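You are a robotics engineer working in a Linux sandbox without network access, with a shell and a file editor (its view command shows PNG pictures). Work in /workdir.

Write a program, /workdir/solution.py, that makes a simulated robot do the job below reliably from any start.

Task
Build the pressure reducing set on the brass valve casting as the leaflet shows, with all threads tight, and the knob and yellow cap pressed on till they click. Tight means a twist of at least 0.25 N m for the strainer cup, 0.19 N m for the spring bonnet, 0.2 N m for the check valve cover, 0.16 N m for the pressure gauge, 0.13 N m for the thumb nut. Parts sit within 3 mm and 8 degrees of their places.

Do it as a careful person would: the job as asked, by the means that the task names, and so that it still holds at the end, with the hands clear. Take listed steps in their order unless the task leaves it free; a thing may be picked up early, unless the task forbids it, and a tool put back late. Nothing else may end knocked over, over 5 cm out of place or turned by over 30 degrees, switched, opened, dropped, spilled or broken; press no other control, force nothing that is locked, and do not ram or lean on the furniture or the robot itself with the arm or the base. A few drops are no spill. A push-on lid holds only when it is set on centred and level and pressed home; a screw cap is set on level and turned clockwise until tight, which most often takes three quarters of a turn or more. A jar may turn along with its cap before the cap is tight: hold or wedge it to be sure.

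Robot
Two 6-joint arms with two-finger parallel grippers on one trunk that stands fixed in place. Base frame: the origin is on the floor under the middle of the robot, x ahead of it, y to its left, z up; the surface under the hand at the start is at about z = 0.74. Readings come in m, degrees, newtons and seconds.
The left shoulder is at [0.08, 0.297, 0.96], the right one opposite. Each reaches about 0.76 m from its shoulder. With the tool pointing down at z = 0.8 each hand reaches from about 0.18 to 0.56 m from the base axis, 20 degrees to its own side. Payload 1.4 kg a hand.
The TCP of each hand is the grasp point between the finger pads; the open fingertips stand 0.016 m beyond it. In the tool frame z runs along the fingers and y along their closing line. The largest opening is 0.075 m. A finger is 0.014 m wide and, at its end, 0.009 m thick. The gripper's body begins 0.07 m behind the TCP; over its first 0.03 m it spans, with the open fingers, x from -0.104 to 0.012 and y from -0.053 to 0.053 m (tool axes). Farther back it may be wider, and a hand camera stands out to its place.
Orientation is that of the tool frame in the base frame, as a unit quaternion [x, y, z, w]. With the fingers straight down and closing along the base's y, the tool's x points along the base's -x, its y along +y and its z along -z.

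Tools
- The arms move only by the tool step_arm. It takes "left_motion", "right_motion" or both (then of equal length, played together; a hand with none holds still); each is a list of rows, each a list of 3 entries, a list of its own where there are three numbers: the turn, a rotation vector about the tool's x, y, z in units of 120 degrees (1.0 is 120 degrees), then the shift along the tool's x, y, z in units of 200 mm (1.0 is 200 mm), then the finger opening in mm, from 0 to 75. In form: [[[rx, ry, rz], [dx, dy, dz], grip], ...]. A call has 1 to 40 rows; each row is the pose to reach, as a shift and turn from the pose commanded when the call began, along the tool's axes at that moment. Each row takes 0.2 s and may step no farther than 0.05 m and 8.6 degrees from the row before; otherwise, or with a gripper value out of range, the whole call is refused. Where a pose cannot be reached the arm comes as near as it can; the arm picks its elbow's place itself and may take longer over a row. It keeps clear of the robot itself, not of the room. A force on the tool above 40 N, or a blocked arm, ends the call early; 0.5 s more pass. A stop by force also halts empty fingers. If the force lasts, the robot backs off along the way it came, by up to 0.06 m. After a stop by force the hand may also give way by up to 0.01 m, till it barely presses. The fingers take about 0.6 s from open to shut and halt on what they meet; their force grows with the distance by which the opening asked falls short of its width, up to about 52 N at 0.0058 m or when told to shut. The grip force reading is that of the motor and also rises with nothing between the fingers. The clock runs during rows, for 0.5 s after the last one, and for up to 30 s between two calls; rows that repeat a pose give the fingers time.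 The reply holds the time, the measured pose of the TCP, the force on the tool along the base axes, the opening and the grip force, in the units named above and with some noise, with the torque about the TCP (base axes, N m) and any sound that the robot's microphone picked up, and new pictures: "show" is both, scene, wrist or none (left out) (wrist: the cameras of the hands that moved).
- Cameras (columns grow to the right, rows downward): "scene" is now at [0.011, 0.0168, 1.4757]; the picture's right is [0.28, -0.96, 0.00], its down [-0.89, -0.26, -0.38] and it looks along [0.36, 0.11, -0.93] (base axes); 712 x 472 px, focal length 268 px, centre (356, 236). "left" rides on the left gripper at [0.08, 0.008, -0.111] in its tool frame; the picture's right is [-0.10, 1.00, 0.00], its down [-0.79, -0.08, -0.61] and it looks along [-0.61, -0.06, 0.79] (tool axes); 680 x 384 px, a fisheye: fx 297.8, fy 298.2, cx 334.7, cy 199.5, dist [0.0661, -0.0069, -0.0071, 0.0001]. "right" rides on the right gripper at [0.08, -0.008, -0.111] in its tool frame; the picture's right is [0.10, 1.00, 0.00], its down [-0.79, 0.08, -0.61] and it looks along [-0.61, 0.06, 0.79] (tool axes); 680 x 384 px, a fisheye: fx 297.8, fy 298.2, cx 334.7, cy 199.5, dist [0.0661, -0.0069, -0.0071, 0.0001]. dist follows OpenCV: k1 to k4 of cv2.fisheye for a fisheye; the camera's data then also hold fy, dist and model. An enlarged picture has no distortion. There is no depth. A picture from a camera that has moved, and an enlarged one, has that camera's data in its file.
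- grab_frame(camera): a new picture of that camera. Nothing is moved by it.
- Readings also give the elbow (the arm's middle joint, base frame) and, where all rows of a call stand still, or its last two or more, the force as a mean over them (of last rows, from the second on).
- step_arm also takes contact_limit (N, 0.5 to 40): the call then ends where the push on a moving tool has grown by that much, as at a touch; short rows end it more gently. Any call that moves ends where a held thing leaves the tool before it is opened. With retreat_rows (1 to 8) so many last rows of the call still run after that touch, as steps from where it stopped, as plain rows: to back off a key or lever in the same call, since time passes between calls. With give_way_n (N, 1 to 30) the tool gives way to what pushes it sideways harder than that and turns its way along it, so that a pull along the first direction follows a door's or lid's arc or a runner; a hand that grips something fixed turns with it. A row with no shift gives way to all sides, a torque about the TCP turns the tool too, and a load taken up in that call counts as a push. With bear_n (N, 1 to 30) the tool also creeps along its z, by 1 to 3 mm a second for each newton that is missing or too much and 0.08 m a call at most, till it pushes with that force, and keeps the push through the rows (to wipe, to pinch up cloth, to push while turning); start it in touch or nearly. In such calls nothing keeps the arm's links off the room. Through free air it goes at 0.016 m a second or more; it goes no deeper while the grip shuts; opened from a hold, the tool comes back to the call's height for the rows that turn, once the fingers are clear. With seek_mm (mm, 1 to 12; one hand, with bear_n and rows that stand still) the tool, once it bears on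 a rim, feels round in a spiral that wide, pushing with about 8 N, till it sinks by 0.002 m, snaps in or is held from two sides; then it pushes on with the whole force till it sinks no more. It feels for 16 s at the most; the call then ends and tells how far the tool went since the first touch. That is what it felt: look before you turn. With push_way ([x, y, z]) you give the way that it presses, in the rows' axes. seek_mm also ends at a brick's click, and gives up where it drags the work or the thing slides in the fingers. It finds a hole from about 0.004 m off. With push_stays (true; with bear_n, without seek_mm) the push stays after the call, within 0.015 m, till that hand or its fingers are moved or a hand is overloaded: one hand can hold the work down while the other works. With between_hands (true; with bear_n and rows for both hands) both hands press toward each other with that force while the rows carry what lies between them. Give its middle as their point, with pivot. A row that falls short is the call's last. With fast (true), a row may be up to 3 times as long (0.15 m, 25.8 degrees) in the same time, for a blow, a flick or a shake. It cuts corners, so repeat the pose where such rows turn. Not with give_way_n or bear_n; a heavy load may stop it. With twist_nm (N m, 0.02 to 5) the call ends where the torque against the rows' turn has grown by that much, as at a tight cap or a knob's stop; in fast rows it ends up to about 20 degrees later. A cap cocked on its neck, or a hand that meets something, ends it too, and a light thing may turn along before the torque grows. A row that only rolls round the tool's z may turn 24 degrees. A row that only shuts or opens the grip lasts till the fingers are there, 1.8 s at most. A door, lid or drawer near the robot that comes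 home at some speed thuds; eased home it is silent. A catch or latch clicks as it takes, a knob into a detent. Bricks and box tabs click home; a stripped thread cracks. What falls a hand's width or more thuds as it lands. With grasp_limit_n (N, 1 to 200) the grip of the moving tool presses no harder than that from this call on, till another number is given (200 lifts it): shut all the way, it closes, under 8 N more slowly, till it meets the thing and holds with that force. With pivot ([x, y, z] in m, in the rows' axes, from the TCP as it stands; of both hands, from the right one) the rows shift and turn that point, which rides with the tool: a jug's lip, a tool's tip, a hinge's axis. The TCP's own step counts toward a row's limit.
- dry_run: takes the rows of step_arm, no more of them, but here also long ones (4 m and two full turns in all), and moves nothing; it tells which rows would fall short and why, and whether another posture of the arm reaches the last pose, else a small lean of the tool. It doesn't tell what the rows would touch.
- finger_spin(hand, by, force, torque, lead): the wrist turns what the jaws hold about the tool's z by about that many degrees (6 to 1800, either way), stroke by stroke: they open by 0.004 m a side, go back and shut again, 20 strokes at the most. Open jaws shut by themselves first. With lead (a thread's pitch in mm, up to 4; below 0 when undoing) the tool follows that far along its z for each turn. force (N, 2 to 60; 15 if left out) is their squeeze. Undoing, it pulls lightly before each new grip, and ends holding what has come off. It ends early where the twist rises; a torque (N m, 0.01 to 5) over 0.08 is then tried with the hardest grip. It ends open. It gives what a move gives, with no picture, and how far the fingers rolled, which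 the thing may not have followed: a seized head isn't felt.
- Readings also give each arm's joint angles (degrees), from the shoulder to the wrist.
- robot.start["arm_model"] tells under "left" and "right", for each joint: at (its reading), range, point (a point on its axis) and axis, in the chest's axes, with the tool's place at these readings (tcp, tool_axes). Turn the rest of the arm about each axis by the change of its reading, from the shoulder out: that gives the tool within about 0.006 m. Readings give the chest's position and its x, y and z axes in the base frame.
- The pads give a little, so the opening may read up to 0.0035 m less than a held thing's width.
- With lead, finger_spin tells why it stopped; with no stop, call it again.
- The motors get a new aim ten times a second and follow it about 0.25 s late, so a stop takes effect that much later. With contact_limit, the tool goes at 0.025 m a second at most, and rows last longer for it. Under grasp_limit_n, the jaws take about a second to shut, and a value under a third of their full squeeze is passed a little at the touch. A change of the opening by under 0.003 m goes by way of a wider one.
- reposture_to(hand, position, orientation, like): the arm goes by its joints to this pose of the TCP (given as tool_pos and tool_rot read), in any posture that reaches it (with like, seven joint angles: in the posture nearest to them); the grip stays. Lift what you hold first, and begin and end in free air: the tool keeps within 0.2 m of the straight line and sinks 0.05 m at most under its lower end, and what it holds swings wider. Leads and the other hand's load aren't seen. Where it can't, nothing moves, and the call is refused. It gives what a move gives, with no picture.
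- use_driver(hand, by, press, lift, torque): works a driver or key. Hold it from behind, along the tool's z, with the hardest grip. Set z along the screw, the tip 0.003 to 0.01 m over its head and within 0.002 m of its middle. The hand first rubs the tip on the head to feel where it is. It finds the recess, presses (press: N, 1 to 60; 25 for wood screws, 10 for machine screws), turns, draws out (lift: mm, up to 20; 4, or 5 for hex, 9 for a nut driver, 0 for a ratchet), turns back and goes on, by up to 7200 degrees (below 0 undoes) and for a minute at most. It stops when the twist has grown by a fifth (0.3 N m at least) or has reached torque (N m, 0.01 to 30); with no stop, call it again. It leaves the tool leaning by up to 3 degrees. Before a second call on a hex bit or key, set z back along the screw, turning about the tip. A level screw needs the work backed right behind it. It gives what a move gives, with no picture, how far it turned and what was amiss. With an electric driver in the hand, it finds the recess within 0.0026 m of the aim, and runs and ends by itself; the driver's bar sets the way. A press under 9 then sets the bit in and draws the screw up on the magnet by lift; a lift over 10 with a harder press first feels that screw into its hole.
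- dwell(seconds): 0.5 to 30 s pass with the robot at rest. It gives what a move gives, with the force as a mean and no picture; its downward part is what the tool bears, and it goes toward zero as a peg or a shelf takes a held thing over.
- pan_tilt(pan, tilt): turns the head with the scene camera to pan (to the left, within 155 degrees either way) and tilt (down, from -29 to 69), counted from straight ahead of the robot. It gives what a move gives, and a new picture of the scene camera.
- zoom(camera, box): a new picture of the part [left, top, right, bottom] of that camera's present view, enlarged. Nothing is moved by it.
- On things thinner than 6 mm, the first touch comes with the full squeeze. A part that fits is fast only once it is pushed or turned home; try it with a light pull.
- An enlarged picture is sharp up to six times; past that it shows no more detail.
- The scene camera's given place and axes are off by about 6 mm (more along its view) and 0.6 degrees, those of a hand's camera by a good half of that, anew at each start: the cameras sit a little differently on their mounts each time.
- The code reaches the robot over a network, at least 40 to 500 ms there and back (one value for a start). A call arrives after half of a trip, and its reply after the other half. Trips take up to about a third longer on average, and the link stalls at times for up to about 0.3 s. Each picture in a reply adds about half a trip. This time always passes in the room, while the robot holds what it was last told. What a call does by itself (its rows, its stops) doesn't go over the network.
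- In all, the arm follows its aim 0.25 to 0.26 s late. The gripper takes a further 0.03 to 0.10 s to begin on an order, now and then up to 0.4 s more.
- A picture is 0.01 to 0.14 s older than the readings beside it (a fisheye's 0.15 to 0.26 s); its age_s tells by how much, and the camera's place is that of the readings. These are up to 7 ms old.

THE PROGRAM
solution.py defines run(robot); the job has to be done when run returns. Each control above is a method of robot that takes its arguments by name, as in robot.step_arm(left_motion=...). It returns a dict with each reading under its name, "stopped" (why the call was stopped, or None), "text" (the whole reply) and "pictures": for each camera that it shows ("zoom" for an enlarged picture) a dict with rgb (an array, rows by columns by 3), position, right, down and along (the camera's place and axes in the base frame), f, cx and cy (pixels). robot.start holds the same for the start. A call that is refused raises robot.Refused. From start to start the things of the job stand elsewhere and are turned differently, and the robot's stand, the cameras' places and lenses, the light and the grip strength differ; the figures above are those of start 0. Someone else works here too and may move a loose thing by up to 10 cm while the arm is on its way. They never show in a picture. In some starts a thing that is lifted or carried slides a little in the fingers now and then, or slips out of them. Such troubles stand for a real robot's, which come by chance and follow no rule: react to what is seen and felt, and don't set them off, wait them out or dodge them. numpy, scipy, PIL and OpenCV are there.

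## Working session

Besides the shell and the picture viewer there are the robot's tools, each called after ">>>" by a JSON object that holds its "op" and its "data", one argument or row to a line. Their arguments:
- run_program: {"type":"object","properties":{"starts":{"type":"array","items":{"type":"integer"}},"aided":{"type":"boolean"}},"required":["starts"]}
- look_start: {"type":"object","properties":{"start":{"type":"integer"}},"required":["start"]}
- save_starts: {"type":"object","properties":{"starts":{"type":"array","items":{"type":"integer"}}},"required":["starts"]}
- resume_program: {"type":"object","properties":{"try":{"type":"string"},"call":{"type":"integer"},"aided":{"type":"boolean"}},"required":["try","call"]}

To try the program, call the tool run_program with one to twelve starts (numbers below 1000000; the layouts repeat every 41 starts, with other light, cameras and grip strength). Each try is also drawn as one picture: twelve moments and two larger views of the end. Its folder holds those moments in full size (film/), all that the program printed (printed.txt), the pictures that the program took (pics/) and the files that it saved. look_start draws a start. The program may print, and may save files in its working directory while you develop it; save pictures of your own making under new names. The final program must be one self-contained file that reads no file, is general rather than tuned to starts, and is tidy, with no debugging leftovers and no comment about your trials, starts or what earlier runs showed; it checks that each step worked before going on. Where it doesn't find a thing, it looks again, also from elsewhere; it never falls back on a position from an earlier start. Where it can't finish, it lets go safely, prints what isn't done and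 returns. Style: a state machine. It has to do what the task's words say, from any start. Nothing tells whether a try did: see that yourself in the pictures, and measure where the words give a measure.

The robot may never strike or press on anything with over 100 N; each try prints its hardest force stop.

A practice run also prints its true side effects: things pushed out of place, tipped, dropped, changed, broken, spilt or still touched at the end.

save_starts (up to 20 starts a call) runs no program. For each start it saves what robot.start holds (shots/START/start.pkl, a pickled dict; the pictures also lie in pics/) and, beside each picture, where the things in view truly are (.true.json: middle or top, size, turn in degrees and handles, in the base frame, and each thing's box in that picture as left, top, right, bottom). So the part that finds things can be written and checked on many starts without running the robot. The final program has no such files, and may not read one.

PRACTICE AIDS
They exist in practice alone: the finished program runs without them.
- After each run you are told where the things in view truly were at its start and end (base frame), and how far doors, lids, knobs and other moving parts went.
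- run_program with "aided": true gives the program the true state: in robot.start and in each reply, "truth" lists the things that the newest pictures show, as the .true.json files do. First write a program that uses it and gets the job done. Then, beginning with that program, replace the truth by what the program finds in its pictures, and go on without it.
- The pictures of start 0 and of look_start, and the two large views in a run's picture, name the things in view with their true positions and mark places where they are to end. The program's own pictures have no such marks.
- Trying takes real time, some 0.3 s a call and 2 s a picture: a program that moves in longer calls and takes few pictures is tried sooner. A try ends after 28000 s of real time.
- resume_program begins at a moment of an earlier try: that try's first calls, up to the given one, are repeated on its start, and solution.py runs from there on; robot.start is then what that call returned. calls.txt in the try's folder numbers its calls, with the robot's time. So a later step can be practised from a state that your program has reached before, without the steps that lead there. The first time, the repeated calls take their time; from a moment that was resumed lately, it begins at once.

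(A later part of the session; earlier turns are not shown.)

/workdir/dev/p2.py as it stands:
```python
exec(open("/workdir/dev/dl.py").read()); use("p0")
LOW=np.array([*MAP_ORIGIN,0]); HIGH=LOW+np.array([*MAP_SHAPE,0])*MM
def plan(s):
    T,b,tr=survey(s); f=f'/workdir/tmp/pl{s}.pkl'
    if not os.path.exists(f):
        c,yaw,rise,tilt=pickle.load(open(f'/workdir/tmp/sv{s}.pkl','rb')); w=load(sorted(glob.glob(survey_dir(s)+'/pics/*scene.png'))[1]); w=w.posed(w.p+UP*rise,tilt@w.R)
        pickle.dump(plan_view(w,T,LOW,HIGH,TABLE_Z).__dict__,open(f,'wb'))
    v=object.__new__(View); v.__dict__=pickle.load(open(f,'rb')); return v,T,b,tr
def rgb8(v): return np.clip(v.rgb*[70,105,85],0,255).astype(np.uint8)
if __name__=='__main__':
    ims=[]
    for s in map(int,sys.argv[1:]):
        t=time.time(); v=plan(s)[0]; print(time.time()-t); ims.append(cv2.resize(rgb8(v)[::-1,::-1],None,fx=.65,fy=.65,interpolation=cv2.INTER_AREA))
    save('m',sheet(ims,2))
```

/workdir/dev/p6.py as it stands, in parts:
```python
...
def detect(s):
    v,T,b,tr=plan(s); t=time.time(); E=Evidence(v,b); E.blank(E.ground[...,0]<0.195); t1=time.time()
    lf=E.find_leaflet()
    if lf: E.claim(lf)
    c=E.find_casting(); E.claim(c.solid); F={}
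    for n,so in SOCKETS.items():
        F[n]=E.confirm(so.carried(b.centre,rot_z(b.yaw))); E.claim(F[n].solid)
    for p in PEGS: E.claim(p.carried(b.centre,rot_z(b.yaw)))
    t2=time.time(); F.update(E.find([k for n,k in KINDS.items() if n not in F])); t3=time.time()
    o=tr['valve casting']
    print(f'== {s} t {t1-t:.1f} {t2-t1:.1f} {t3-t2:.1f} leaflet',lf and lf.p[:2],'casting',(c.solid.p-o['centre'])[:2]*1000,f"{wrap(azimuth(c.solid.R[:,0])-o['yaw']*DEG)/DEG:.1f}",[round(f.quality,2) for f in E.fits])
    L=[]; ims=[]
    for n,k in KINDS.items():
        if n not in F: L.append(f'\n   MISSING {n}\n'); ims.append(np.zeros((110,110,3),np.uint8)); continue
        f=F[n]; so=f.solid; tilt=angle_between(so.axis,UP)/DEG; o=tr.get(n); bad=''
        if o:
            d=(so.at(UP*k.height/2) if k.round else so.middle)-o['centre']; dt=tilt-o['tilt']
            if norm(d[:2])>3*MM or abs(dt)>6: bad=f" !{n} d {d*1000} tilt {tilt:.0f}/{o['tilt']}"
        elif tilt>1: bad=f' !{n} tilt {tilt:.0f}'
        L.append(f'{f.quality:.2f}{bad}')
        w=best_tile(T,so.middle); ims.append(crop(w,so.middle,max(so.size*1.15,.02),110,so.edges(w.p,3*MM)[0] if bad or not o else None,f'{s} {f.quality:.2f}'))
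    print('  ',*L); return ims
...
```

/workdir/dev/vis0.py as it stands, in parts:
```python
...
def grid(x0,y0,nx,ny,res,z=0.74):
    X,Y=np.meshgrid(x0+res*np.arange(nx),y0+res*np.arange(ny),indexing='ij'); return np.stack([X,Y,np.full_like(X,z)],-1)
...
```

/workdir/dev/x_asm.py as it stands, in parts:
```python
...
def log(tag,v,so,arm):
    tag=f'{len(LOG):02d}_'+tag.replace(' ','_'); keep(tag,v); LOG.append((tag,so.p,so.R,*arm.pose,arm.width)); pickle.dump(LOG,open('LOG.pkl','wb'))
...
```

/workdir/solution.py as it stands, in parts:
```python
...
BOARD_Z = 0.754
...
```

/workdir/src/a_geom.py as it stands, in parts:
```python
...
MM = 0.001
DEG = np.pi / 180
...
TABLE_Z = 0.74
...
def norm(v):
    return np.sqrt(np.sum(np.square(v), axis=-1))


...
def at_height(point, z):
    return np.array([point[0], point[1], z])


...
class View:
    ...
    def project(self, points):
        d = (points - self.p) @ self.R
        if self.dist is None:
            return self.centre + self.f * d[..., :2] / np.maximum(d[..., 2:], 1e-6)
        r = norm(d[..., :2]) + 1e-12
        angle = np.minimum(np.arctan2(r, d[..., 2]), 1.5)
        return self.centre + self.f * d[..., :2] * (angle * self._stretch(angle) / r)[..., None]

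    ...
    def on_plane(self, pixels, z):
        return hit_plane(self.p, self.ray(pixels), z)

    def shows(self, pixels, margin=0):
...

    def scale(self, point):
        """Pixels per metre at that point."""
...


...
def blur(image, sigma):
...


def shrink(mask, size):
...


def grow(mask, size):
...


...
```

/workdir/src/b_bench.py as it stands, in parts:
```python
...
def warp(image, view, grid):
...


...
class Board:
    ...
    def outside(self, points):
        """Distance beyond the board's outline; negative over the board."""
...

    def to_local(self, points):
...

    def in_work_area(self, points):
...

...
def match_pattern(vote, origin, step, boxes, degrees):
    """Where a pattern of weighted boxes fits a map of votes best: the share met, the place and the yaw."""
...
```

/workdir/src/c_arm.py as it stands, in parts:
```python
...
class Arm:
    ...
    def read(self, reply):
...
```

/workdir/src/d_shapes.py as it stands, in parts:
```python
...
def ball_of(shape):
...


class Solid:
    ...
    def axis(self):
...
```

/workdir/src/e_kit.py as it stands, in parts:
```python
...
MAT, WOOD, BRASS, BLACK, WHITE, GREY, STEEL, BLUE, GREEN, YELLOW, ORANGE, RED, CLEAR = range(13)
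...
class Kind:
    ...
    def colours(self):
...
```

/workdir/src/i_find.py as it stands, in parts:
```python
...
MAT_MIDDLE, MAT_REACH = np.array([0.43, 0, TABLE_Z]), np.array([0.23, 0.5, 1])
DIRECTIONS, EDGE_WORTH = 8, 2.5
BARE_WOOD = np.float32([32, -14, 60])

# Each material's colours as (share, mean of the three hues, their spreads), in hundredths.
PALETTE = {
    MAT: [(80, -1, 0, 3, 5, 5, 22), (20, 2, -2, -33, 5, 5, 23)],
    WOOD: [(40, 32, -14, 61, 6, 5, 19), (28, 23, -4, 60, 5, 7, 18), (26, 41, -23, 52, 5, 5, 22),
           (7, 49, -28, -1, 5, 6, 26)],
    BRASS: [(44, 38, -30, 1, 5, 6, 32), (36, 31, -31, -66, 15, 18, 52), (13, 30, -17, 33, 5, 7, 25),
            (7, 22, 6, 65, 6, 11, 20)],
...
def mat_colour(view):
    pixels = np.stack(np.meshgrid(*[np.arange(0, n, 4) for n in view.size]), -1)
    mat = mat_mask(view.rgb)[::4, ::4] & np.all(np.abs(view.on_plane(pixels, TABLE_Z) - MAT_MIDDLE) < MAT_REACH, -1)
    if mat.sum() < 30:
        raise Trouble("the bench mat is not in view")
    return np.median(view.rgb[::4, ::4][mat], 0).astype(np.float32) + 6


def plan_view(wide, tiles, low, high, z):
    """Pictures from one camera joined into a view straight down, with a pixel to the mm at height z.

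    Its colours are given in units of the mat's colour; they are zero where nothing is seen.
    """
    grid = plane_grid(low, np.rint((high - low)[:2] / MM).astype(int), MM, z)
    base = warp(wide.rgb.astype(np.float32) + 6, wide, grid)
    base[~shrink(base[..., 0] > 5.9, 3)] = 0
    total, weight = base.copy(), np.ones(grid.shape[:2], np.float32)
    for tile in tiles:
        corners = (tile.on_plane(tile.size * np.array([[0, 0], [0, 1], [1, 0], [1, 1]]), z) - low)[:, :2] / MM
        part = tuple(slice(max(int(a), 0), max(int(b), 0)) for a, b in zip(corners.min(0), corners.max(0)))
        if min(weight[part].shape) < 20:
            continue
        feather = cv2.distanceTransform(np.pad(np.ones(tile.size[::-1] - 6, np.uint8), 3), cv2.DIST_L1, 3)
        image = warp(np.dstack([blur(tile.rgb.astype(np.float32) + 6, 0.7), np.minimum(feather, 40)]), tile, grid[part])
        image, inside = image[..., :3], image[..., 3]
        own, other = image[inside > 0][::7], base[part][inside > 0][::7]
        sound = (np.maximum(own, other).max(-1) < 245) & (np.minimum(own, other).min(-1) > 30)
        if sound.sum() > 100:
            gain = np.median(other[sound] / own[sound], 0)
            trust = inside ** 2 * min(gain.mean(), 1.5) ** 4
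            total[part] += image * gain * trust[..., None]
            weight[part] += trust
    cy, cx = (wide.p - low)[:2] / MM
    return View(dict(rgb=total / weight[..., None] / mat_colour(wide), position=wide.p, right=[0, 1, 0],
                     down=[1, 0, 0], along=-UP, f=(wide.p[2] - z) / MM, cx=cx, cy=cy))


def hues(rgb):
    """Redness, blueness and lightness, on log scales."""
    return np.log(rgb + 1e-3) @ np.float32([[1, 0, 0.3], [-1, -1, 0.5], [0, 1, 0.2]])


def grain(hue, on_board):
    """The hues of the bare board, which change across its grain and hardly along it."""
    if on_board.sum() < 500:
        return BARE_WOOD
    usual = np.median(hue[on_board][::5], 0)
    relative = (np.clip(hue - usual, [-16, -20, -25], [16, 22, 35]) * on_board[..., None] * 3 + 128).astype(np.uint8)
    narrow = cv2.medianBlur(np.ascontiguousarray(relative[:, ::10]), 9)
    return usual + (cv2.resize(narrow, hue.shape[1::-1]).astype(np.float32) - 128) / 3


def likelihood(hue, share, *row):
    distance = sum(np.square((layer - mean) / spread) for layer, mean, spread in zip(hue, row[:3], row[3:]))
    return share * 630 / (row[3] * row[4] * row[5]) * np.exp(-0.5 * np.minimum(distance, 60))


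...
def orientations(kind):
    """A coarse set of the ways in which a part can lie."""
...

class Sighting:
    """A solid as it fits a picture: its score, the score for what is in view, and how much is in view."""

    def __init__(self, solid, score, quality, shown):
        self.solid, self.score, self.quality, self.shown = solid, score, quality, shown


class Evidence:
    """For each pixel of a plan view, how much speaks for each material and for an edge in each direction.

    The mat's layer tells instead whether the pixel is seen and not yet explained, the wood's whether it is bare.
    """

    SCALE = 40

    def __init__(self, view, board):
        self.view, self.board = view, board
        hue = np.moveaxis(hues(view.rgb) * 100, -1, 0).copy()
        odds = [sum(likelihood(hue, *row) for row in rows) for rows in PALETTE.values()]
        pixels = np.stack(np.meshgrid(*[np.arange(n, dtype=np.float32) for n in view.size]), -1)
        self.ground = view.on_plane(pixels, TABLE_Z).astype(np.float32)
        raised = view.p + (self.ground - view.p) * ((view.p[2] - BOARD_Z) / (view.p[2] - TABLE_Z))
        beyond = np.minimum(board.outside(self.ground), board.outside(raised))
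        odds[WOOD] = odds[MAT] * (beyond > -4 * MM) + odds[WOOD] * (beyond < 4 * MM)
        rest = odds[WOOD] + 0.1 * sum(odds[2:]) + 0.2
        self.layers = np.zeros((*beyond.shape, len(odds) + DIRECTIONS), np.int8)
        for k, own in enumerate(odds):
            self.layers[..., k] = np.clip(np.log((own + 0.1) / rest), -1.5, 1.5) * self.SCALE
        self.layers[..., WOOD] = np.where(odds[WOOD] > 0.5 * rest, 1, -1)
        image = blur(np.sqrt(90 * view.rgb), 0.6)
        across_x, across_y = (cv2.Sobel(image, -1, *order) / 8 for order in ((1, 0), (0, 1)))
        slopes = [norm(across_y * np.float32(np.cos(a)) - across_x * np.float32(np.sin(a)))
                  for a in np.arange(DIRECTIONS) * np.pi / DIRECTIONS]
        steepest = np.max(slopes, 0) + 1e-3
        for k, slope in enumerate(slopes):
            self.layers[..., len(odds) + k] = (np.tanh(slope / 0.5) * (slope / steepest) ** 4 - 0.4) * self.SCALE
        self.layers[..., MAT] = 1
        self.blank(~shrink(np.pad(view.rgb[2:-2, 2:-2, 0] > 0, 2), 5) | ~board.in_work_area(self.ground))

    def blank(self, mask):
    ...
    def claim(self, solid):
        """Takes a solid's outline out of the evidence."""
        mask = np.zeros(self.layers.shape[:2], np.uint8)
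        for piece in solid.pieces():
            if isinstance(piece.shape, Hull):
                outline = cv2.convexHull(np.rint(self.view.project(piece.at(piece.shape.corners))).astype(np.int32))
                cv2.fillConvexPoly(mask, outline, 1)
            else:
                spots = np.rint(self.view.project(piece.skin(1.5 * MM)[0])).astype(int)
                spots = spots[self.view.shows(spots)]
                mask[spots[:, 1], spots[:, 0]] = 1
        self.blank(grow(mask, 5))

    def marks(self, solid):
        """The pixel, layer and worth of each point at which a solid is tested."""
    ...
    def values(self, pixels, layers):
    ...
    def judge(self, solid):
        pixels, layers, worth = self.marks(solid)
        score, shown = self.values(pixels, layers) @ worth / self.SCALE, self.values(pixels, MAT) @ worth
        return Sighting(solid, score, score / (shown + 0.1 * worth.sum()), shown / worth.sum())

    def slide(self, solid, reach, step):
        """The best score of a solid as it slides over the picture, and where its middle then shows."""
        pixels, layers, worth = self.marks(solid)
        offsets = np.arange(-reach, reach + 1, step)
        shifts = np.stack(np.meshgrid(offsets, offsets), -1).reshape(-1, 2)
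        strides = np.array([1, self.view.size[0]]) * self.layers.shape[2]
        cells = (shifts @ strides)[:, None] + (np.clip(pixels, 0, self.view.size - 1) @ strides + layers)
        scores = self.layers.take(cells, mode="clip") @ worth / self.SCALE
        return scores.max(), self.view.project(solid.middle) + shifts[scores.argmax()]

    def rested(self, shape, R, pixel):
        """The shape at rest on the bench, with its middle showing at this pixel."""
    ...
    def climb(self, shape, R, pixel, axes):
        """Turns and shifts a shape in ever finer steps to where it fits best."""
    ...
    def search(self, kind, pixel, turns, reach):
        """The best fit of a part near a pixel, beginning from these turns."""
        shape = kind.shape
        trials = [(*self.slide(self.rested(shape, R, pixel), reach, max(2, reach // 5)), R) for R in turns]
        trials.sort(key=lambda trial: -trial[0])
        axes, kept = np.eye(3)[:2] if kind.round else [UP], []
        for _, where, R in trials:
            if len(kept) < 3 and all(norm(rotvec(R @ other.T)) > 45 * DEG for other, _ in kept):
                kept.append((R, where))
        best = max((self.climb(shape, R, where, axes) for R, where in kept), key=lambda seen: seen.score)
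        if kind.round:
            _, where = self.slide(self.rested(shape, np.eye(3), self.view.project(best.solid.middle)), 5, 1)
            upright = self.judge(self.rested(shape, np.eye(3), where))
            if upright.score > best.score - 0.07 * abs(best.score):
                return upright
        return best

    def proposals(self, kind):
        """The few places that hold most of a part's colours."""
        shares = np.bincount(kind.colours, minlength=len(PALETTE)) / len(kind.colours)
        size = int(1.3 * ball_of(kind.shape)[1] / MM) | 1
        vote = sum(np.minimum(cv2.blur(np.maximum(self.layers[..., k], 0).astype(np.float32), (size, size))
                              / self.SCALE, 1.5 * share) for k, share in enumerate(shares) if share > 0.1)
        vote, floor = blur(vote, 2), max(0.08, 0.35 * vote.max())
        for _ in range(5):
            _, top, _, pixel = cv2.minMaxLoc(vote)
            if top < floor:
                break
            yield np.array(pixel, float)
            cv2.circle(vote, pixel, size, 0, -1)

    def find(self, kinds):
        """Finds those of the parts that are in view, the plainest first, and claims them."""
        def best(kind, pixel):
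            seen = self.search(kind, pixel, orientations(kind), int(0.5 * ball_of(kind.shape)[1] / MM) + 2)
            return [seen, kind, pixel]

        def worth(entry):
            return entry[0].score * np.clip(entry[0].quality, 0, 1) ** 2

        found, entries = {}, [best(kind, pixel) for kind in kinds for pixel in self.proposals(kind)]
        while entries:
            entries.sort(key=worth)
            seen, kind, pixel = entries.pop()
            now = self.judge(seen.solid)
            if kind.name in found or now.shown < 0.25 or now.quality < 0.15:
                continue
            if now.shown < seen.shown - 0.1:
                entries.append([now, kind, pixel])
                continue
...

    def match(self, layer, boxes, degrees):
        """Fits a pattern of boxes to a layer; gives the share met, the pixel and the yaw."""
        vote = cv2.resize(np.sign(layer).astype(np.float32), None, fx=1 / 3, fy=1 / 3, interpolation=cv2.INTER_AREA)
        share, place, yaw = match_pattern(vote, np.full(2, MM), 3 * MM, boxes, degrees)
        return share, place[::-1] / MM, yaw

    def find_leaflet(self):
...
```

```bash
cd /workdir && python3 - <<'E'
import re
s=open('src/i_find.py').read()
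s=re.sub(r'    WOOD: \[.*?\)\],\n','    WOOD: [(82, 1, 0, 0, 3, 4, 10), (11, 8, -7, -20, 5, 6, 22), (5, 20, -18, -67, 6, 8, 33),\n           (2, -7, 10, 8, 5, 6, 17)],\n',s,flags=re.S,count=1)
s=s.replace("# Each material's colours as (share, mean of the three hues, their spreads), in hundredths.","# Each material's colours as (share, three mean hues, their spreads) in hundredths; wood's are relative to its grain.")
s=s.replace('''def plan_view(wide, tiles, low, high, z):
    """Pictures from one camera joined into a view straight down, with a pixel to the mm at height z.''','''def plan_view(wide, tiles, low, high, z, step):
    """Pictures from one camera joined into a view straight down, with a pixel to each step at height z.''')
s=s.replace("np.rint((high - low)[:2] / MM).astype(int), MM, z)","np.rint((high - low)[:2] / step).astype(int), step, z)")
s=s.replace("z) - low)[:, :2] / MM","z) - low)[:, :2] / step").replace("cy, cx = (wide.p - low)[:2] / MM","cy, cx = (wide.p - low)[:2] / step").replace("f=(wide.p[2] - z) / MM","f=(wide.p[2] - z) / step")
s=s.replace('''        image = warp(np.dstack([blur(tile.rgb.astype(np.float32) + 6, 0.7), np.minimum(feather, 40)]), tile, grid[part])
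''','''        smooth = blur(tile.rgb.astype(np.float32) + 6, 0.35 * step * tile.scale(grid[part].mean((0, 1))))
        image = warp(np.dstack([smooth, np.minimum(feather, 40)]), tile, grid[part])
''')
a=s.index('def grain'); b=s.index('def likelihood')
s=s[:a]+'''def grain(hue, on_board, pace):
    """The hues of the bare board, which change across its grain and hardly along it."""
    if on_board.sum() < 100 * pace:
        return BARE_WOOD
    usual = np.clip(np.median(hue[on_board][::5], 0), BARE_WOOD - [16, 16, 45], BARE_WOOD + [16, 20, 60])
    relative = (np.clip(hue - usual, [-16, -20, -25], [16, 22, 35]) * on_board[..., None] * 3 + 128).astype(np.uint8)
    narrow = cv2.medianBlur(np.ascontiguousarray(relative[:, ::pace]), 9)
    return usual + (cv2.resize(narrow, hue.shape[1::-1]).astype(np.float32) - 128) / 3


'''+s[b:]
s=s.replace('''def likelihood(hue, share, *row):
    distance = sum(np.square((layer - mean) / spread) for layer, mean, spread in zip(hue, row[:3], row[3:]))
    return share * 630 / (row[3] * row[4] * row[5]) * np.exp(-0.5 * np.minimum(distance, 60))
''','''def likelihood(hue, material):
    layers, total = np.moveaxis(hue, -1, 0).astype(np.float32, order="C"), 0
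    for share, *row in PALETTE[material]:
        distance = sum(np.square((layer - mean) / spread) for layer, mean, spread in zip(layers, row[:3], row[3:]))
        total = total + share * 630 / (row[3] * row[4] * row[5]) * np.exp(-0.5 * np.minimum(distance, 60))
    return total
''')
s=s.replace('''    return np.log(rgb + 1e-3) @ np.float32([[1, 0, 0.3], [-1, -1, 0.5], [0, 1, 0.2]])''','''    return np.log(rgb + 1e-3) @ np.float32([[100, 0, 30], [-100, -100, 50], [0, 100, 20]])''').replace("on log scales.","in hundredths of log scales.")
a=s.index('        hue = np.moveaxis(hues('); b=s.index('        rest = odds[WOOD]')
s=s[:a]+'''        self.per_mm = view.f[0] / (view.p[2] - BOARD_Z) * MM
        pixels = np.stack(np.meshgrid(*[np.arange(n, dtype=np.float32) for n in view.size]), -1)
        self.ground = view.on_plane(pixels, TABLE_Z).astype(np.float32)
        raised = board.outside(view.p + (self.ground - view.p) * ((view.p[2] - BOARD_Z) / (view.p[2] - TABLE_Z)))
        beyond, hue = np.minimum(board.outside(self.ground), raised), hues(view.rgb)
        seen = shrink(np.pad(view.rgb[2:-2, 2:-2, 0] > 0, 2), 5)
        wood = grain(hue, seen & (raised < -2 * MM), round(10 * self.per_mm))
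        odds = [likelihood(hue - wood if material == WOOD else hue, material) for material in PALETTE]
        odds[WOOD] = odds[MAT] * (beyond > -4 * MM) + odds[WOOD] * (beyond < 4 * MM)
'''+s[b:]
s=s.replace("self.blank(~shrink(np.pad(view.rgb[2:-2, 2:-2, 0] > 0, 2), 5) | ~board.in_work_area(self.ground))","self.blank(~seen | ~board.in_work_area(self.ground))")
s=s.replace("        self.blank(grow(mask, 5))","        self.blank(grow(mask, 2 * round(2 * self.per_mm) + 1))")
s=s.replace('''    def slide(self, solid, reach, step):
        """The best score of a solid as it slides over the picture, and where its middle then shows."""
        pixels, layers, worth = self.marks(solid)
        offsets = np.arange(-reach, reach + 1, step)
''','''    def slide(self, solid, reach, step):
        """The best score of a solid as it slides over the picture by so many mm, and where its middle then shows."""
        pixels, layers, worth = self.marks(solid)
        offsets = np.arange(-(reach // step), reach // step + 1) * max(1, round(step * self.per_mm))
''')
a=s.index('        best = max((self.climb(shape'); b=s.index('    def match(self')
s=s[:a]+'''        best = max((self.climb(shape, R, where, axes) for R, where in kept), key=lambda seen: seen.score)
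        if not kind.round:
            return best
        _, where = self.slide(self.rested(shape, np.eye(3), self.view.project(best.solid.middle)), 5, 1)
        upright = self.judge(self.rested(shape, np.eye(3), where))
        doubt = 0.01
        if best.solid.axis[2] > np.cos(50 * DEG):
            propped = abs(self.board.outside(best.solid.p)) < kind.diameter / 2 + 3 * MM
            doubt = 0.04 if propped and best.solid.axis[2] < np.cos(10 * DEG) else 0.2
        return upright if upright.score > best.score - doubt * abs(best.score) else best

    def proposals(self, kind, tried):
        """The places not yet tried that hold most of a part's colours."""
        shares = np.bincount(kind.colours, minlength=len(PALETTE)) / len(kind.colours)
        size = int(1.5 * ball_of(kind.shape)[1] / MM * self.per_mm / 2) | 1
        vote = 0
        for k in np.flatnonzero(shares > 0.1):
            layer = np.clip(self.layers[::2, ::2, k] / np.float32(self.SCALE) + 0.5, 0, 1.5) * self.layers[::2, ::2, MAT]
            vote = vote + np.minimum(cv2.blur(layer, (size, size)), 1.5 * shares[k])
        vote = blur(vote, 1 + size / 8)
        peaks = (vote > 0.06) & (vote >= cv2.dilate(vote, np.ones((size, size), np.uint8)))
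        for pixel in np.argwhere(peaks)[np.argsort(-vote[peaks])][:, ::-1] * 2.0:
            if all(norm(pixel - other) > size / 2 for other in tried):
                tried.append(pixel)
                yield pixel

    def find(self, kinds):
        """Finds those of the parts that are in view, the plainest first, and claims them."""
        found, entries, tried = {}, [], {kind: [] for kind in kinds}
        for count, needed in ((1, 0.55), (2, 0.45), (2, 0.35), (3, 0.2)):
            for kind in kinds:
                reach = int(0.5 * ball_of(kind.shape)[1] / MM) + 2
                for pixel in itertools.islice(self.proposals(kind, tried[kind]), count * (kind.name not in found)):
                    entries.append((self.search(kind, pixel, orientations(kind), reach), kind))
            while entries := [(self.judge(seen.solid), kind) for seen, kind in entries if kind.name not in found]:
                seen, kind = max(entries, key=lambda entry: entry[0].score * max(entry[0].quality - needed, 0) ** 0.5)
                if seen.quality <= needed:
                    break
                found[kind.name] = seen
                self.claim(seen.solid)
        return found

'''+s[b:]
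s=s.replace("score / (shown + 0.1 * worth.sum())","score / (0.75 * shown + 0.25 * worth.sum())")
open('src/i_find.py','w').write(s)
s=open('dev/p6.py').read()
s=s.replace("    if lf: E.claim(lf)\n","    if lf: E.claim(lf)\n    E.blank(b.to_local(E.ground)[...,0]>0.33)\n").replace("norm(d[:2])>3*MM","norm(d[:2])>6.5*MM")
open('dev/p6.py','w').write(s)
s=open('dev/p2.py').read().replace("TABLE_Z)","TABLE_Z,MM)"); open('dev/p2.py','w').write(s)
E
rm -f tmp/m.png tmp/n.png; (python3 dev/p6.py m 0 1 2 3 4 5 6 7 8 9 > tmp/a.txt 2>&1 &  python3 dev/p6.py n 10 11 12 13 14 15 16 17 18 19 > tmp/b.txt 2>&1; wait); cat tmp/a.txt tmp/b.txt | sed 's/np.float32//g' | grep -v '^$'
```

```text
== 0 t 2.7 3.0 16.0 leaflet [0.6  0.09] casting [-0.95  1.82] -0.0 [(0.58), (0.84)]
   0.69 0.66 0.87 0.67 0.75 0.74 0.66 0.87 0.63 1.03 0.78 0.57 0.36 !check valve cover d [-255.37 -222.28  -11.73] tilt 103/0 0.83 0.49 0.55 0.68
== 1 t 3.7 2.7 10.8 leaflet [ 0.64 -0.04] casting [ 1.49 -0.26] 0.0 [(0.78), (0.53)]
   0.66 0.56 0.89 0.62 0.71 0.52 0.52 0.83 0.94 0.95 0.67 0.48 0.78 0.36 0.65 0.52 0.62
== 2 t 2.3 2.4 14.7 leaflet [ 0.52 -0.22] casting [1.81 2.26] 0.5 [(0.55), (0.78)]
   0.70 0.68 1.01 0.48 0.76 0.72 0.62 0.67 !spring plate d [ 1.22 -0.91  1.46] tilt 141/0 0.87 1.06 0.75 0.57 !check valve d [-169.82  235.23    7.57] tilt 111/0 
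   MISSING check valve cover
 0.86 0.61 0.65 0.50 !thumb nut tilt 68
== 3 t 2.3 2.7 14.4 leaflet [0.52 0.01] casting [8.67 1.42] 0.8 [(0.58), (0.84)]
   0.73 0.77 1.01 0.47 0.76 0.59 !slip ring d [-133.22 -269.45    0.  ] tilt 0/0 0.69 !coil spring d [ 7.85  2.49 -0.03] tilt 0/0 0.51 !spring plate d [ 2.18  1.61 -0.32] tilt 177/0 0.94 1.01 0.81 0.51 !check valve d [ 9.89 -5.13  8.96] tilt 155/90 
   MISSING check valve cover
 0.81 0.64 0.68 0.64
== 4 t 2.5 2.2 8.4 leaflet [0.62 0.03] casting [2.34 1.66] -0.0 [(0.56), (0.83)]
   0.64 0.73 0.88 0.57 0.72 0.62 !slip ring d [ 3.86 75.28 18.05] tilt 18/0 0.59 0.66 0.84 0.94 0.76 0.39 0.84 0.78 0.64 0.57 0.65
== 5 t 2.2 2.1 12.9 leaflet [0.66 0.03] casting [-1.16  1.02] 0.0 [(0.56), (0.81)]
   0.60 0.65 0.97 0.72 0.72 0.62 !slip ring d [-228.52   24.45   13.42] tilt 80/0 0.56 0.32 !spring plate d [-360.8  -464.63    0.19] tilt 110/24 0.92 0.98 0.66 0.74 0.73 0.76 0.62 0.55 0.74
== 6 t 2.3 1.9 8.3 leaflet [ 0.6  -0.01] casting [0.72 2.19] 0.3 [(0.56), (0.84)]
   0.72 0.71 0.83 0.66 0.78 0.70 0.62 0.76 0.96 1.05 0.73 0.62 0.80 0.89 0.78 0.56 0.73
== 7 t 2.3 2.1 10.7 leaflet [ 0.67 -0.09] casting [3.   0.93] 1.0 [(0.78), (0.53)]
   0.65 0.76 1.01 0.52 0.74 0.76 0.61 0.86 !spring plate d [1.48 1.45 0.72] tilt 176/0 0.93 1.04 0.74 0.64 0.80 0.79 !test point cap d [2.61 1.34 0.63] tilt 98/89 0.72 0.56 0.47
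== 8 t 2.4 2.1 10.4 leaflet [ 0.69 -0.04] casting [6.79 1.55] 0.8 [(0.46), (0.71)]
   0.69 0.82 0.73 0.51 0.73 0.60 0.56 0.63 0.95 0.90 0.73 0.60 0.75 0.87 0.86 0.59 0.51
== 9 t 2.1 1.8 11.7 leaflet [ 0.63 -0.1 ] casting [-1.45  0.44] 0.0 [(0.81), (0.56)]
   0.70 0.83 0.96 0.56 0.78 0.70 !slip ring d [ 28.15 -71.05  13.27] tilt 83/0 0.56 0.68 0.90 0.95 0.73 0.58 0.67 0.86 0.70 0.64 0.69
== 10 t 2.6 4.0 14.1 leaflet [ 0.62 -0.11] casting [2.57 2.39] 0.5 [(0.57), (0.84)]
   0.70 0.83 0.80 0.38 0.74 0.65 !slip ring d [ 190.09 -528.64   13.07] tilt 93/0 0.57 0.46 0.88 0.90 0.77 0.60 0.74 0.77 0.63 0.58 0.67
== 11 t 3.9 2.4 15.4 leaflet [ 0.56 -0.09] casting [-0.77  3.51] -0.0 [(0.56), (0.82)]
   0.69 0.71 1.04 0.42 0.75 0.56 !slip ring d [174.9  198.72  -1.05] tilt 91/0 0.61 
   MISSING spring plate
 0.92 1.05 0.78 0.54 0.26 !check valve cover d [117.69 -80.72  18.74] tilt 23/0 0.81 0.59 0.61 
   MISSING thumb nut
== 12 t 2.4 2.8 11.4 leaflet [ 0.62 -0.01] casting [0.36 2.71] 0.2 [(0.55), (0.81)]
   0.63 0.63 0.93 0.64 0.74 0.56 !slip ring d [ 214.37 -331.87  -10.47] tilt 12/0 0.60 0.42 0.90 1.00 0.74 0.61 0.65 0.80 0.65 0.58 0.39 !thumb nut tilt 24
== 13 t 2.6 2.8 11.3 leaflet [ 0.62 -0.04] casting [4.54 1.55] 0.5 [(0.74), (0.49)]
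   0.67 0.60 0.99 0.68 0.74 0.57 0.57 0.67 !spring plate d [-43.72 363.71   6.37] tilt 162/0 0.88 1.03 0.60 0.68 0.36 !check valve cover d [ -4.57 -12.38   3.73] tilt 142/0 0.57 0.69 0.53 0.69 !thumb nut tilt 151
== 14 t 2.5 1.9 9.1 leaflet [ 0.69 -0.21] casting [-1.18 -0.29] -0.0 [(0.79), (0.56)]
   0.65 0.71 0.81 0.54 0.73 0.61 !slip ring d [ 25.86 -88.5   13.18] tilt 95/0 0.61 0.79 !spring plate d [-1.95  1.03 -0.41] tilt 178/0 0.90 0.96 0.73 0.35 0.62 0.86 0.60 0.59 0.53
== 15 t 2.1 1.8 11.3 leaflet [ 0.67 -0.1 ] casting [-6.93 -0.16] 0.0 [(0.76), (0.51)]
   0.65 0.73 0.89 0.39 0.71 0.61 !slip ring d [-312.13   14.6    25.92] tilt 63/0 0.50 0.86 0.94 0.86 0.69 0.58 !check valve d [-2.06 94.6   2.41] tilt 101/0 0.35 0.80 0.65 0.56 0.63
== 16 t 2.1 2.5 10.4 leaflet [ 0.57 -0.05] casting [3.85 2.57] 0.5 [(0.59), (0.86)]
   0.71 0.75 0.67 0.53 0.76 0.72 0.65 0.70 !spring plate d [-0.3  0.3 -0.5] tilt 180/0 0.97 1.02 0.82 0.72 0.88 0.82 0.67 !pressure gauge tilt 180 0.62 0.44 !thumb nut tilt 74
== 17 t 2.4 2.5 17.0 leaflet [ 0.65 -0.01] casting [-4.36  0.75] -0.5 [(0.76), (0.54)]
   0.67 0.74 0.97 0.46 0.72 0.72 0.65 0.42 !spring plate d [122.39  22.76  14.16] tilt 142/0 0.83 0.86 0.74 0.55 0.31 !check valve cover d [ 63.42 -77.23   3.68] tilt 132/0 0.64 0.66 0.56 0.25 !thumb nut tilt 114
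== 18 t 2.3 2.1 8.4 leaflet [0.63 0.08] casting [-0.4   2.66] -0.0 [(0.55), (0.79)]
   0.67 0.82 0.85 0.56 0.70 0.60 !slip ring d [ 252.76 -309.35    5.27] tilt 23/36 0.57 0.61 0.86 0.89 0.65 0.56 !check valve d [-182.84   20.95   -0.48] tilt 153/0 0.80 0.53 0.38 0.49 0.54 !thumb nut tilt 53
== 19 t 2.5 3.0 11.2 leaflet [ 0.71 -0.1 ] casting [-4.37  1.05] -0.2 [(0.5), (0.76)]
   0.64 0.70 0.98 0.69 0.70 0.65 0.52 0.54 0.97 1.02 0.46 0.51 0.81 0.83 0.70 0.49 0.56
```

View /workdir/tmp/n.png

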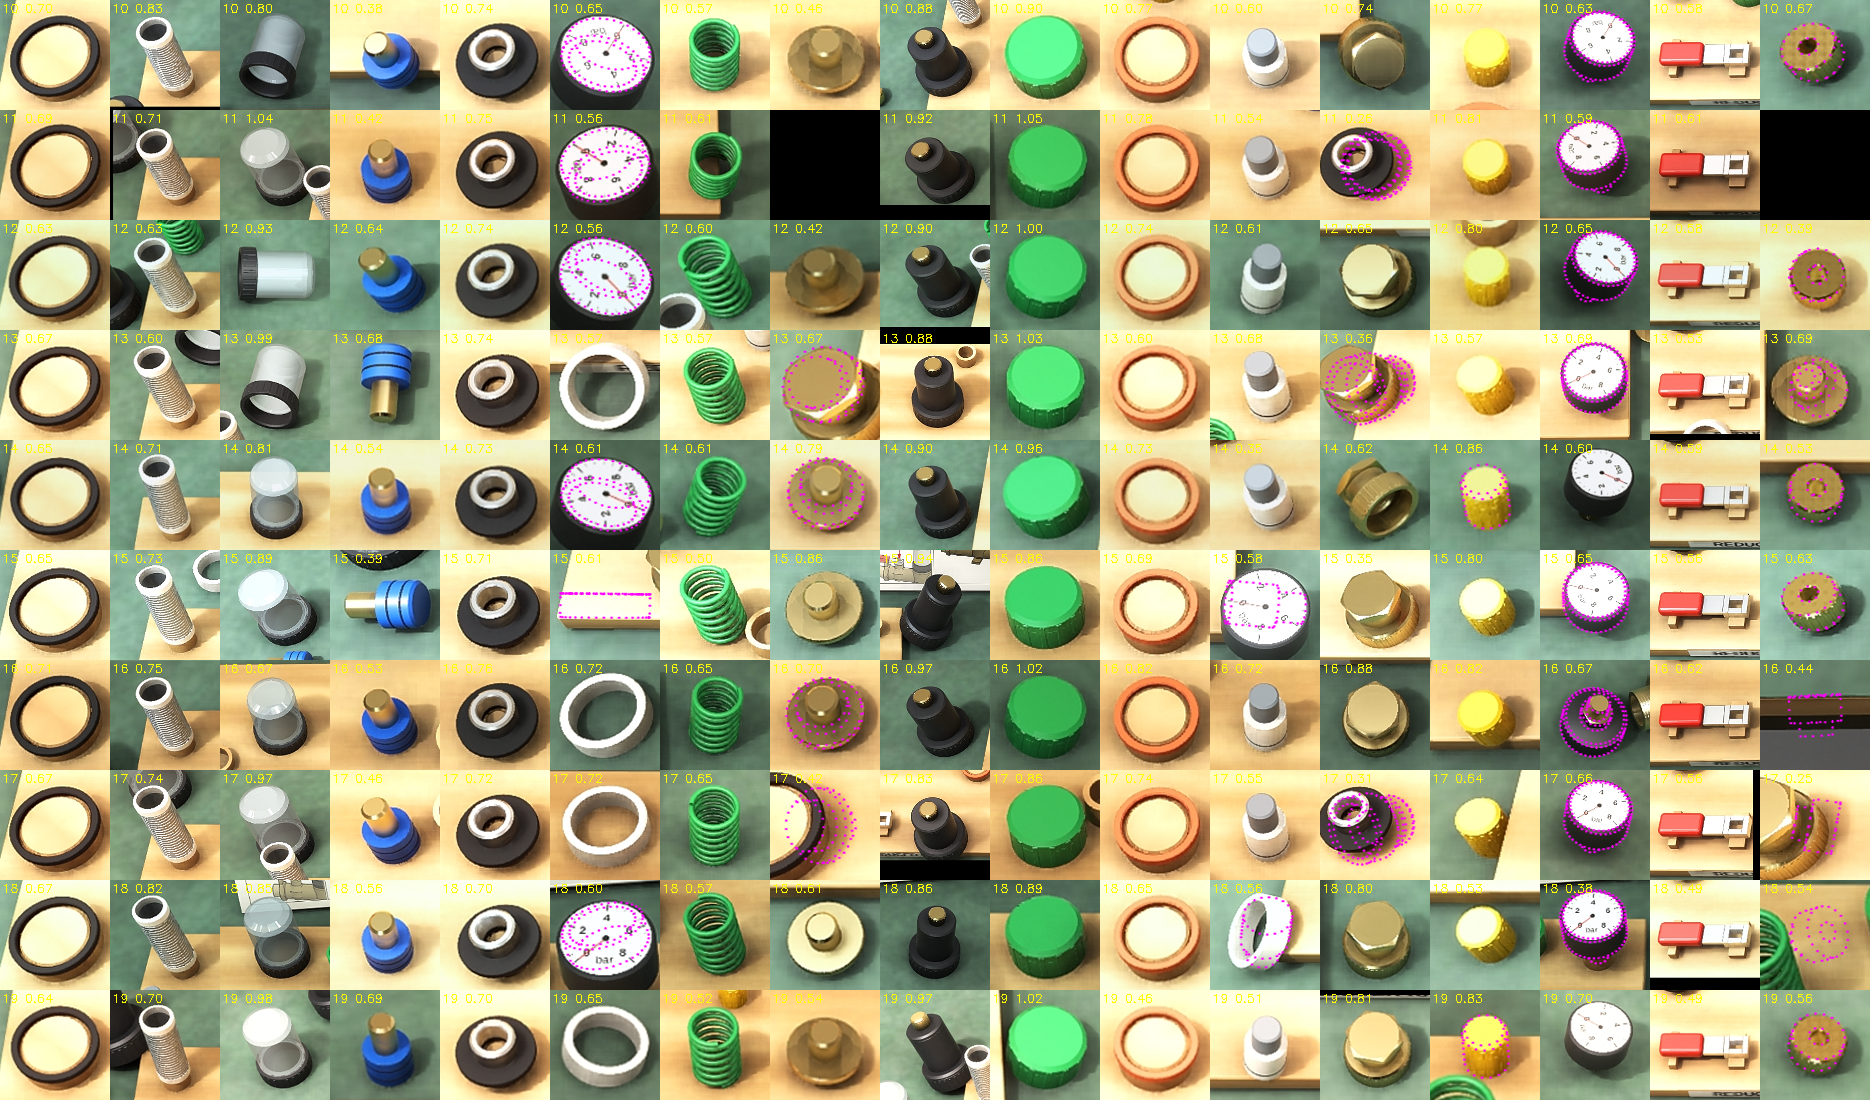

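```bash
cd /workdir && python3 - <<'E'
import re
s=open('src/i_find.py').read()
s=re.sub(r'    WOOD: \[.*?\)\],\n','    WOOD: [(60, 1, 0, 0, 3, 4, 10), (18, 8, -7, -22, 5, 6, 22), (20, 18, -18, -65, 8, 9, 33),\n           (2, -7, 10, 8, 5, 6, 17)],\n',s,flags=re.S,count=1)
s=s.replace("DIRECTIONS, EDGE_WORTH = 8, 2.5","DIRECTIONS, EDGE_WORTH = 8, 4")
s=s.replace('''        for k, slope in enumerate(slopes):
            self.layers[..., len(odds) + k] = (np.tanh(slope / 0.5) * (slope / steepest) ** 4 - 0.4) * self.SCALE
''','''        around = blur(steepest, 1.8) + 0.07
        for k, slope in enumerate(slopes):
            self.layers[..., len(odds) + k] = np.clip(slope ** 4 / steepest ** 3 / around - 0.6, -0.5, 1) * self.SCALE
''').replace("image = blur(np.sqrt(90 * view.rgb), 0.6)","image = blur(np.sqrt(90 * view.rgb), 0.5)")
a=s.index('class Sighting'); b=s.index('class Evidence')
s=s[:a]+'''class Sighting:
    """How a solid fits a picture: its score, how well colours and edges agree, and how much of it is in view."""

    def __init__(self, solid, values, shown, worth, edge):
        self.solid, self.score, self.shown = solid, values @ worth, shown @ worth / worth.sum()
        self.colour, self.outline = (values[part] @ worth[part] / ((0.75 * shown[part] + 0.25) @ worth[part])
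                                     for part in (~edge, edge))
        self.quality = np.clip(self.colour + 0.5, 0, 1.3) * np.clip(self.outline + 0.15, 0, 0.8)


'''+s[b:]
a=s.index('        score, shown = self.values'); b=s.index('    def slide')
s=s[:a]+'''        return Sighting(solid, self.values(pixels, layers) / self.SCALE, self.values(pixels, MAT), worth,
                        layers >= len(PALETTE))

'''+s[b:]
s=s.replace("        vote = blur(vote, 1 + size / 8)\n","""        sharp = cv2.blur((self.layers[::2, ::2, len(PALETTE):].max(-1) > self.SCALE / 2).astype(np.float32), (size, size))
        vote = blur(vote * np.minimum(sharp / 0.1, 1), 1 + size / 8)
""").replace("((1, 0.55), (2, 0.45), (2, 0.35), (3, 0.2))","((2, 0.55), (1, 0.4), (2, 0.3), (3, 0.15))")
open('src/i_find.py','w').write(s)
s=open('dev/p2.py').read().replace("LOW,HIGH,TABLE_Z,MM)","np.array([.19,b.centre[1]-.65,0]),np.array([.80,b.centre[1]+.34,0]),TABLE_Z,0.7*MM)"); open('dev/p2.py','w').write(s)
s=open('src/i_find.py').read()
s=s.replace('''        vote = cv2.resize(np.sign(layer).astype(np.float32), None, fx=1 / 3, fy=1 / 3, interpolation=cv2.INTER_AREA)
        share, place, yaw = match_pattern(vote, np.full(2, MM), 3 * MM, boxes, degrees)
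        return share, place[::-1] / MM, yaw
''','''        vote = cv2.resize(np.sign(layer).astype(np.float32), None, fx=0.25, fy=0.25, interpolation=cv2.INTER_AREA)
        origin = self.view.on_plane([1.5, 1.5], TABLE_Z)
        step = self.view.on_plane([1.5, 5.5], TABLE_Z)[0] - origin[0]
        share, place, yaw = match_pattern(vote, origin, step, boxes, degrees)
        return share, self.view.project(at_height(place, TABLE_Z)), yaw
''')
open('src/i_find.py','w').write(s)
s=open('dev/p6.py').read()
s=s.replace("L.append(f'{f.quality:.2f}{bad}')","L.append(f'{f.colour*10:.0f}/{f.outline*100:.0f}{bad}')").replace(" E.blank(E.ground[...,0]<0.195);","")
open('dev/p6.py','w').write(s)
E
cat > dev/go6.sh <<'E'
rm -f tmp/m.png tmp/n.png; (python3 dev/p6.py m 0 1 2 3 4 5 6 7 8 9 > tmp/a.txt 2>&1 &  python3 dev/p6.py n 10 11 12 13 14 15 16 17 18 19 > tmp/b.txt 2>&1; wait); cat tmp/a.txt tmp/b.txt | sed 's/np.float[0-9]*//g; s/leaflet.*\] -*[0-9.]* \[/[/' | grep -v '^$'
E
rm tmp/pl*.pkl; sh dev/go6.sh
```

```text
== 0 t 2.8 3.1 16.7 [(0.18), (0.67)]
   10/76 8/56 11/52 8/70 10/65 11/67 12/29 14/50 8/12 !spring bonnet d [-1.77 -1.43  3.01] tilt 91/99 14/65 12/51 7/66 2/64 !check valve cover d [-254.73 -266.31  -11.52] tilt 103/0 12/66 5/54 7/26 8/70
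== 1 t 4.6 2.5 11.8 [(0.69), (0.2)]
   8/68 6/53 12/53 7/69 9/68 6/77 8/39 11/51 13/68 13/66 10/42 6/51 12/44 2/62 7/63 8/25 10/48
== 2 t 2.8 2.5 16.9 [(0.16), (0.69)]
   10/71 9/54 14/51 5/59 10/64 11/77 11/26 11/57 !spring plate d [ 0.39 -1.44  1.5 ] tilt 151/0 12/61 14/74 13/46 8/68 
   MISSING check valve cover
 13/66 10/60 10/28 10/28 !thumb nut tilt 69
== 3 t 2.9 2.7 17.6 [(0.19), (0.66)]
   10/71 10/58 14/44 5/65 !reducer cartridge d [-1.87 -6.74 -0.24] tilt 176/0 10/67 10/82 13/30 !coil spring d [ 7.76  2.6  -0.03] tilt 0/0 5/36 13/56 13/69 13/49 6/38 !check valve d [-0.44 -4.37  3.54] tilt 77/90 
   MISSING check valve cover
 12/62 11/51 12/27 9/42
== 4 t 2.9 1.8 12.1 [(0.13), (0.63)]
   8/71 10/56 11/50 7/55 10/65 11/87 10/26 9/68 12/50 13/63 13/49 5/60 13/49 10/67 11/74 7/25 8/58
== 5 t 3.4 2.5 14.9 [(0.18), (0.7)]
   7/75 7/53 13/44 9/64 10/60 7/91 9/31 5/49 !spring plate d [-359.63  170.65    0.21] tilt 110/24 12/63 13/74 10/46 10/35 10/42 12/61 12/63 8/28 10/51
== 6 t 3.1 2.0 12.6 [(0.21), (0.66)]
   10/76 8/58 11/56 9/67 11/70 9/91 11/24 9/35 13/66 14/78 12/48 8/69 12/36 14/74 10/52 7/31 10/44
== 7 t 2.7 1.7 11.8 [(0.67), (0.21)]
   8/73 9/50 13/46 4/68 10/72 11/73 11/24 14/49 13/66 14/73 12/45 7/66 12/40 12/60 !test point cap d [0.99 1.74 2.38] tilt 125/89 8/55 8/34 1/50
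== 8 t 2.6 1.8 10.4 [(0.16), (0.69)]
   10/72 9/51 9/51 6/61 10/65 9/57 10/33 7/44 13/66 11/69 12/49 8/61 11/38 13/65 11/56 9/30 6/43
== 9 t 2.7 1.8 9.8 [(0.63), (0.18)]
   9/75 9/55 13/51 6/71 11/68 6/64 10/23 6/42 13/68 13/68 12/46 7/67 10/32 13/68 13/64 11/26 9/50
== 10 t 2.8 3.2 19.3 [(0.18), (0.66)]
   9/74 11/57 11/12 3/61 10/69 9/81 10/37 5/43 13/64 11/75 14/43 8/61 11/39 13/58 12/59 10/20 9/49
== 11 t 3.0 2.0 16.7 [(0.2), (0.62)]
   9/72 9/59 14/51 4/62 10/68 10/70 13/39 !coil spring d [3.64 0.59 1.74] tilt 21/0 
   MISSING spring plate
 13/62 14/68 14/47 8/21 !check valve d [-161.02  145.52  -13.37] tilt 154/0 
   MISSING check valve cover
 13/55 10/56 10/24 7/16 !thumb nut tilt 71
== 12 t 3.5 2.9 14.4 [(0.2), (0.65)]
   8/71 7/59 13/39 8/70 9/69 10/77 10/24 1/39 12/59 13/62 13/43 8/71 9/49 12/54 10/60 10/30 0/51 !thumb nut tilt 23
== 13 t 2.9 2.6 15.1 [(0.66), (0.19)]
   9/71 7/53 13/42 9/51 10/69 7/72 8/36 14/56 12/60 14/64 8/39 9/65 7/37 7/56 8/79 8/30 11/50
== 14 t 2.8 2.1 11.8 [(0.65), (0.2)]
   8/70 9/56 10/47 6/64 10/64 9/85 11/28 12/42 12/63 13/67 12/45 4/53 9/30 13/63 11/57 9/32 5/48
== 15 t 3.1 2.3 15.8 [(0.63), (0.11)]
   8/76 9/49 12/47 4/39 9/65 9/86 8/29 14/54 13/51 11/76 13/41 8/57 3/36 12/68 10/61 7/25 8/48
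== 16 t 2.8 2.4 11.2 [(0.17), (0.66)]
   10/73 9/56 8/55 5/66 10/67 9/84 11/32 7/43 14/58 14/67 12/53 10/75 13/47 12/58 10/27 !pressure gauge tilt 179 10/28 5/62 !thumb nut tilt 74
== 17 t 2.7 2.0 15.5 [(0.66), (0.23)]
   8/76 9/54 13/43 3/65 9/68 10/72 11/31 !coil spring d [-0.53 -0.12 -0.81] tilt 67/0 
   MISSING spring plate
 11/62 11/70 12/43 7/58 2/65 !check valve cover d [-113.07 -378.55  -11.71] tilt 107/0 9/50 8/60 7/31 0/39 !thumb nut tilt 34
== 18 t 2.6 1.9 8.1 [(0.17), (0.65)]
   8/71 9/55 11/47 5/70 10/67 10/53 9/29 8/67 12/61 12/63 11/42 2/52 13/38 5/71 10/50 7/30 12/53
== 19 t 2.5 1.9 11.2 [(0.21), (0.58)]
   8/70 9/57 13/44 9/60 8/66 8/87 8/30 2/40 13/59 14/60 4/41 7/64 13/44 12/58 9/56 7/29 7/47
```

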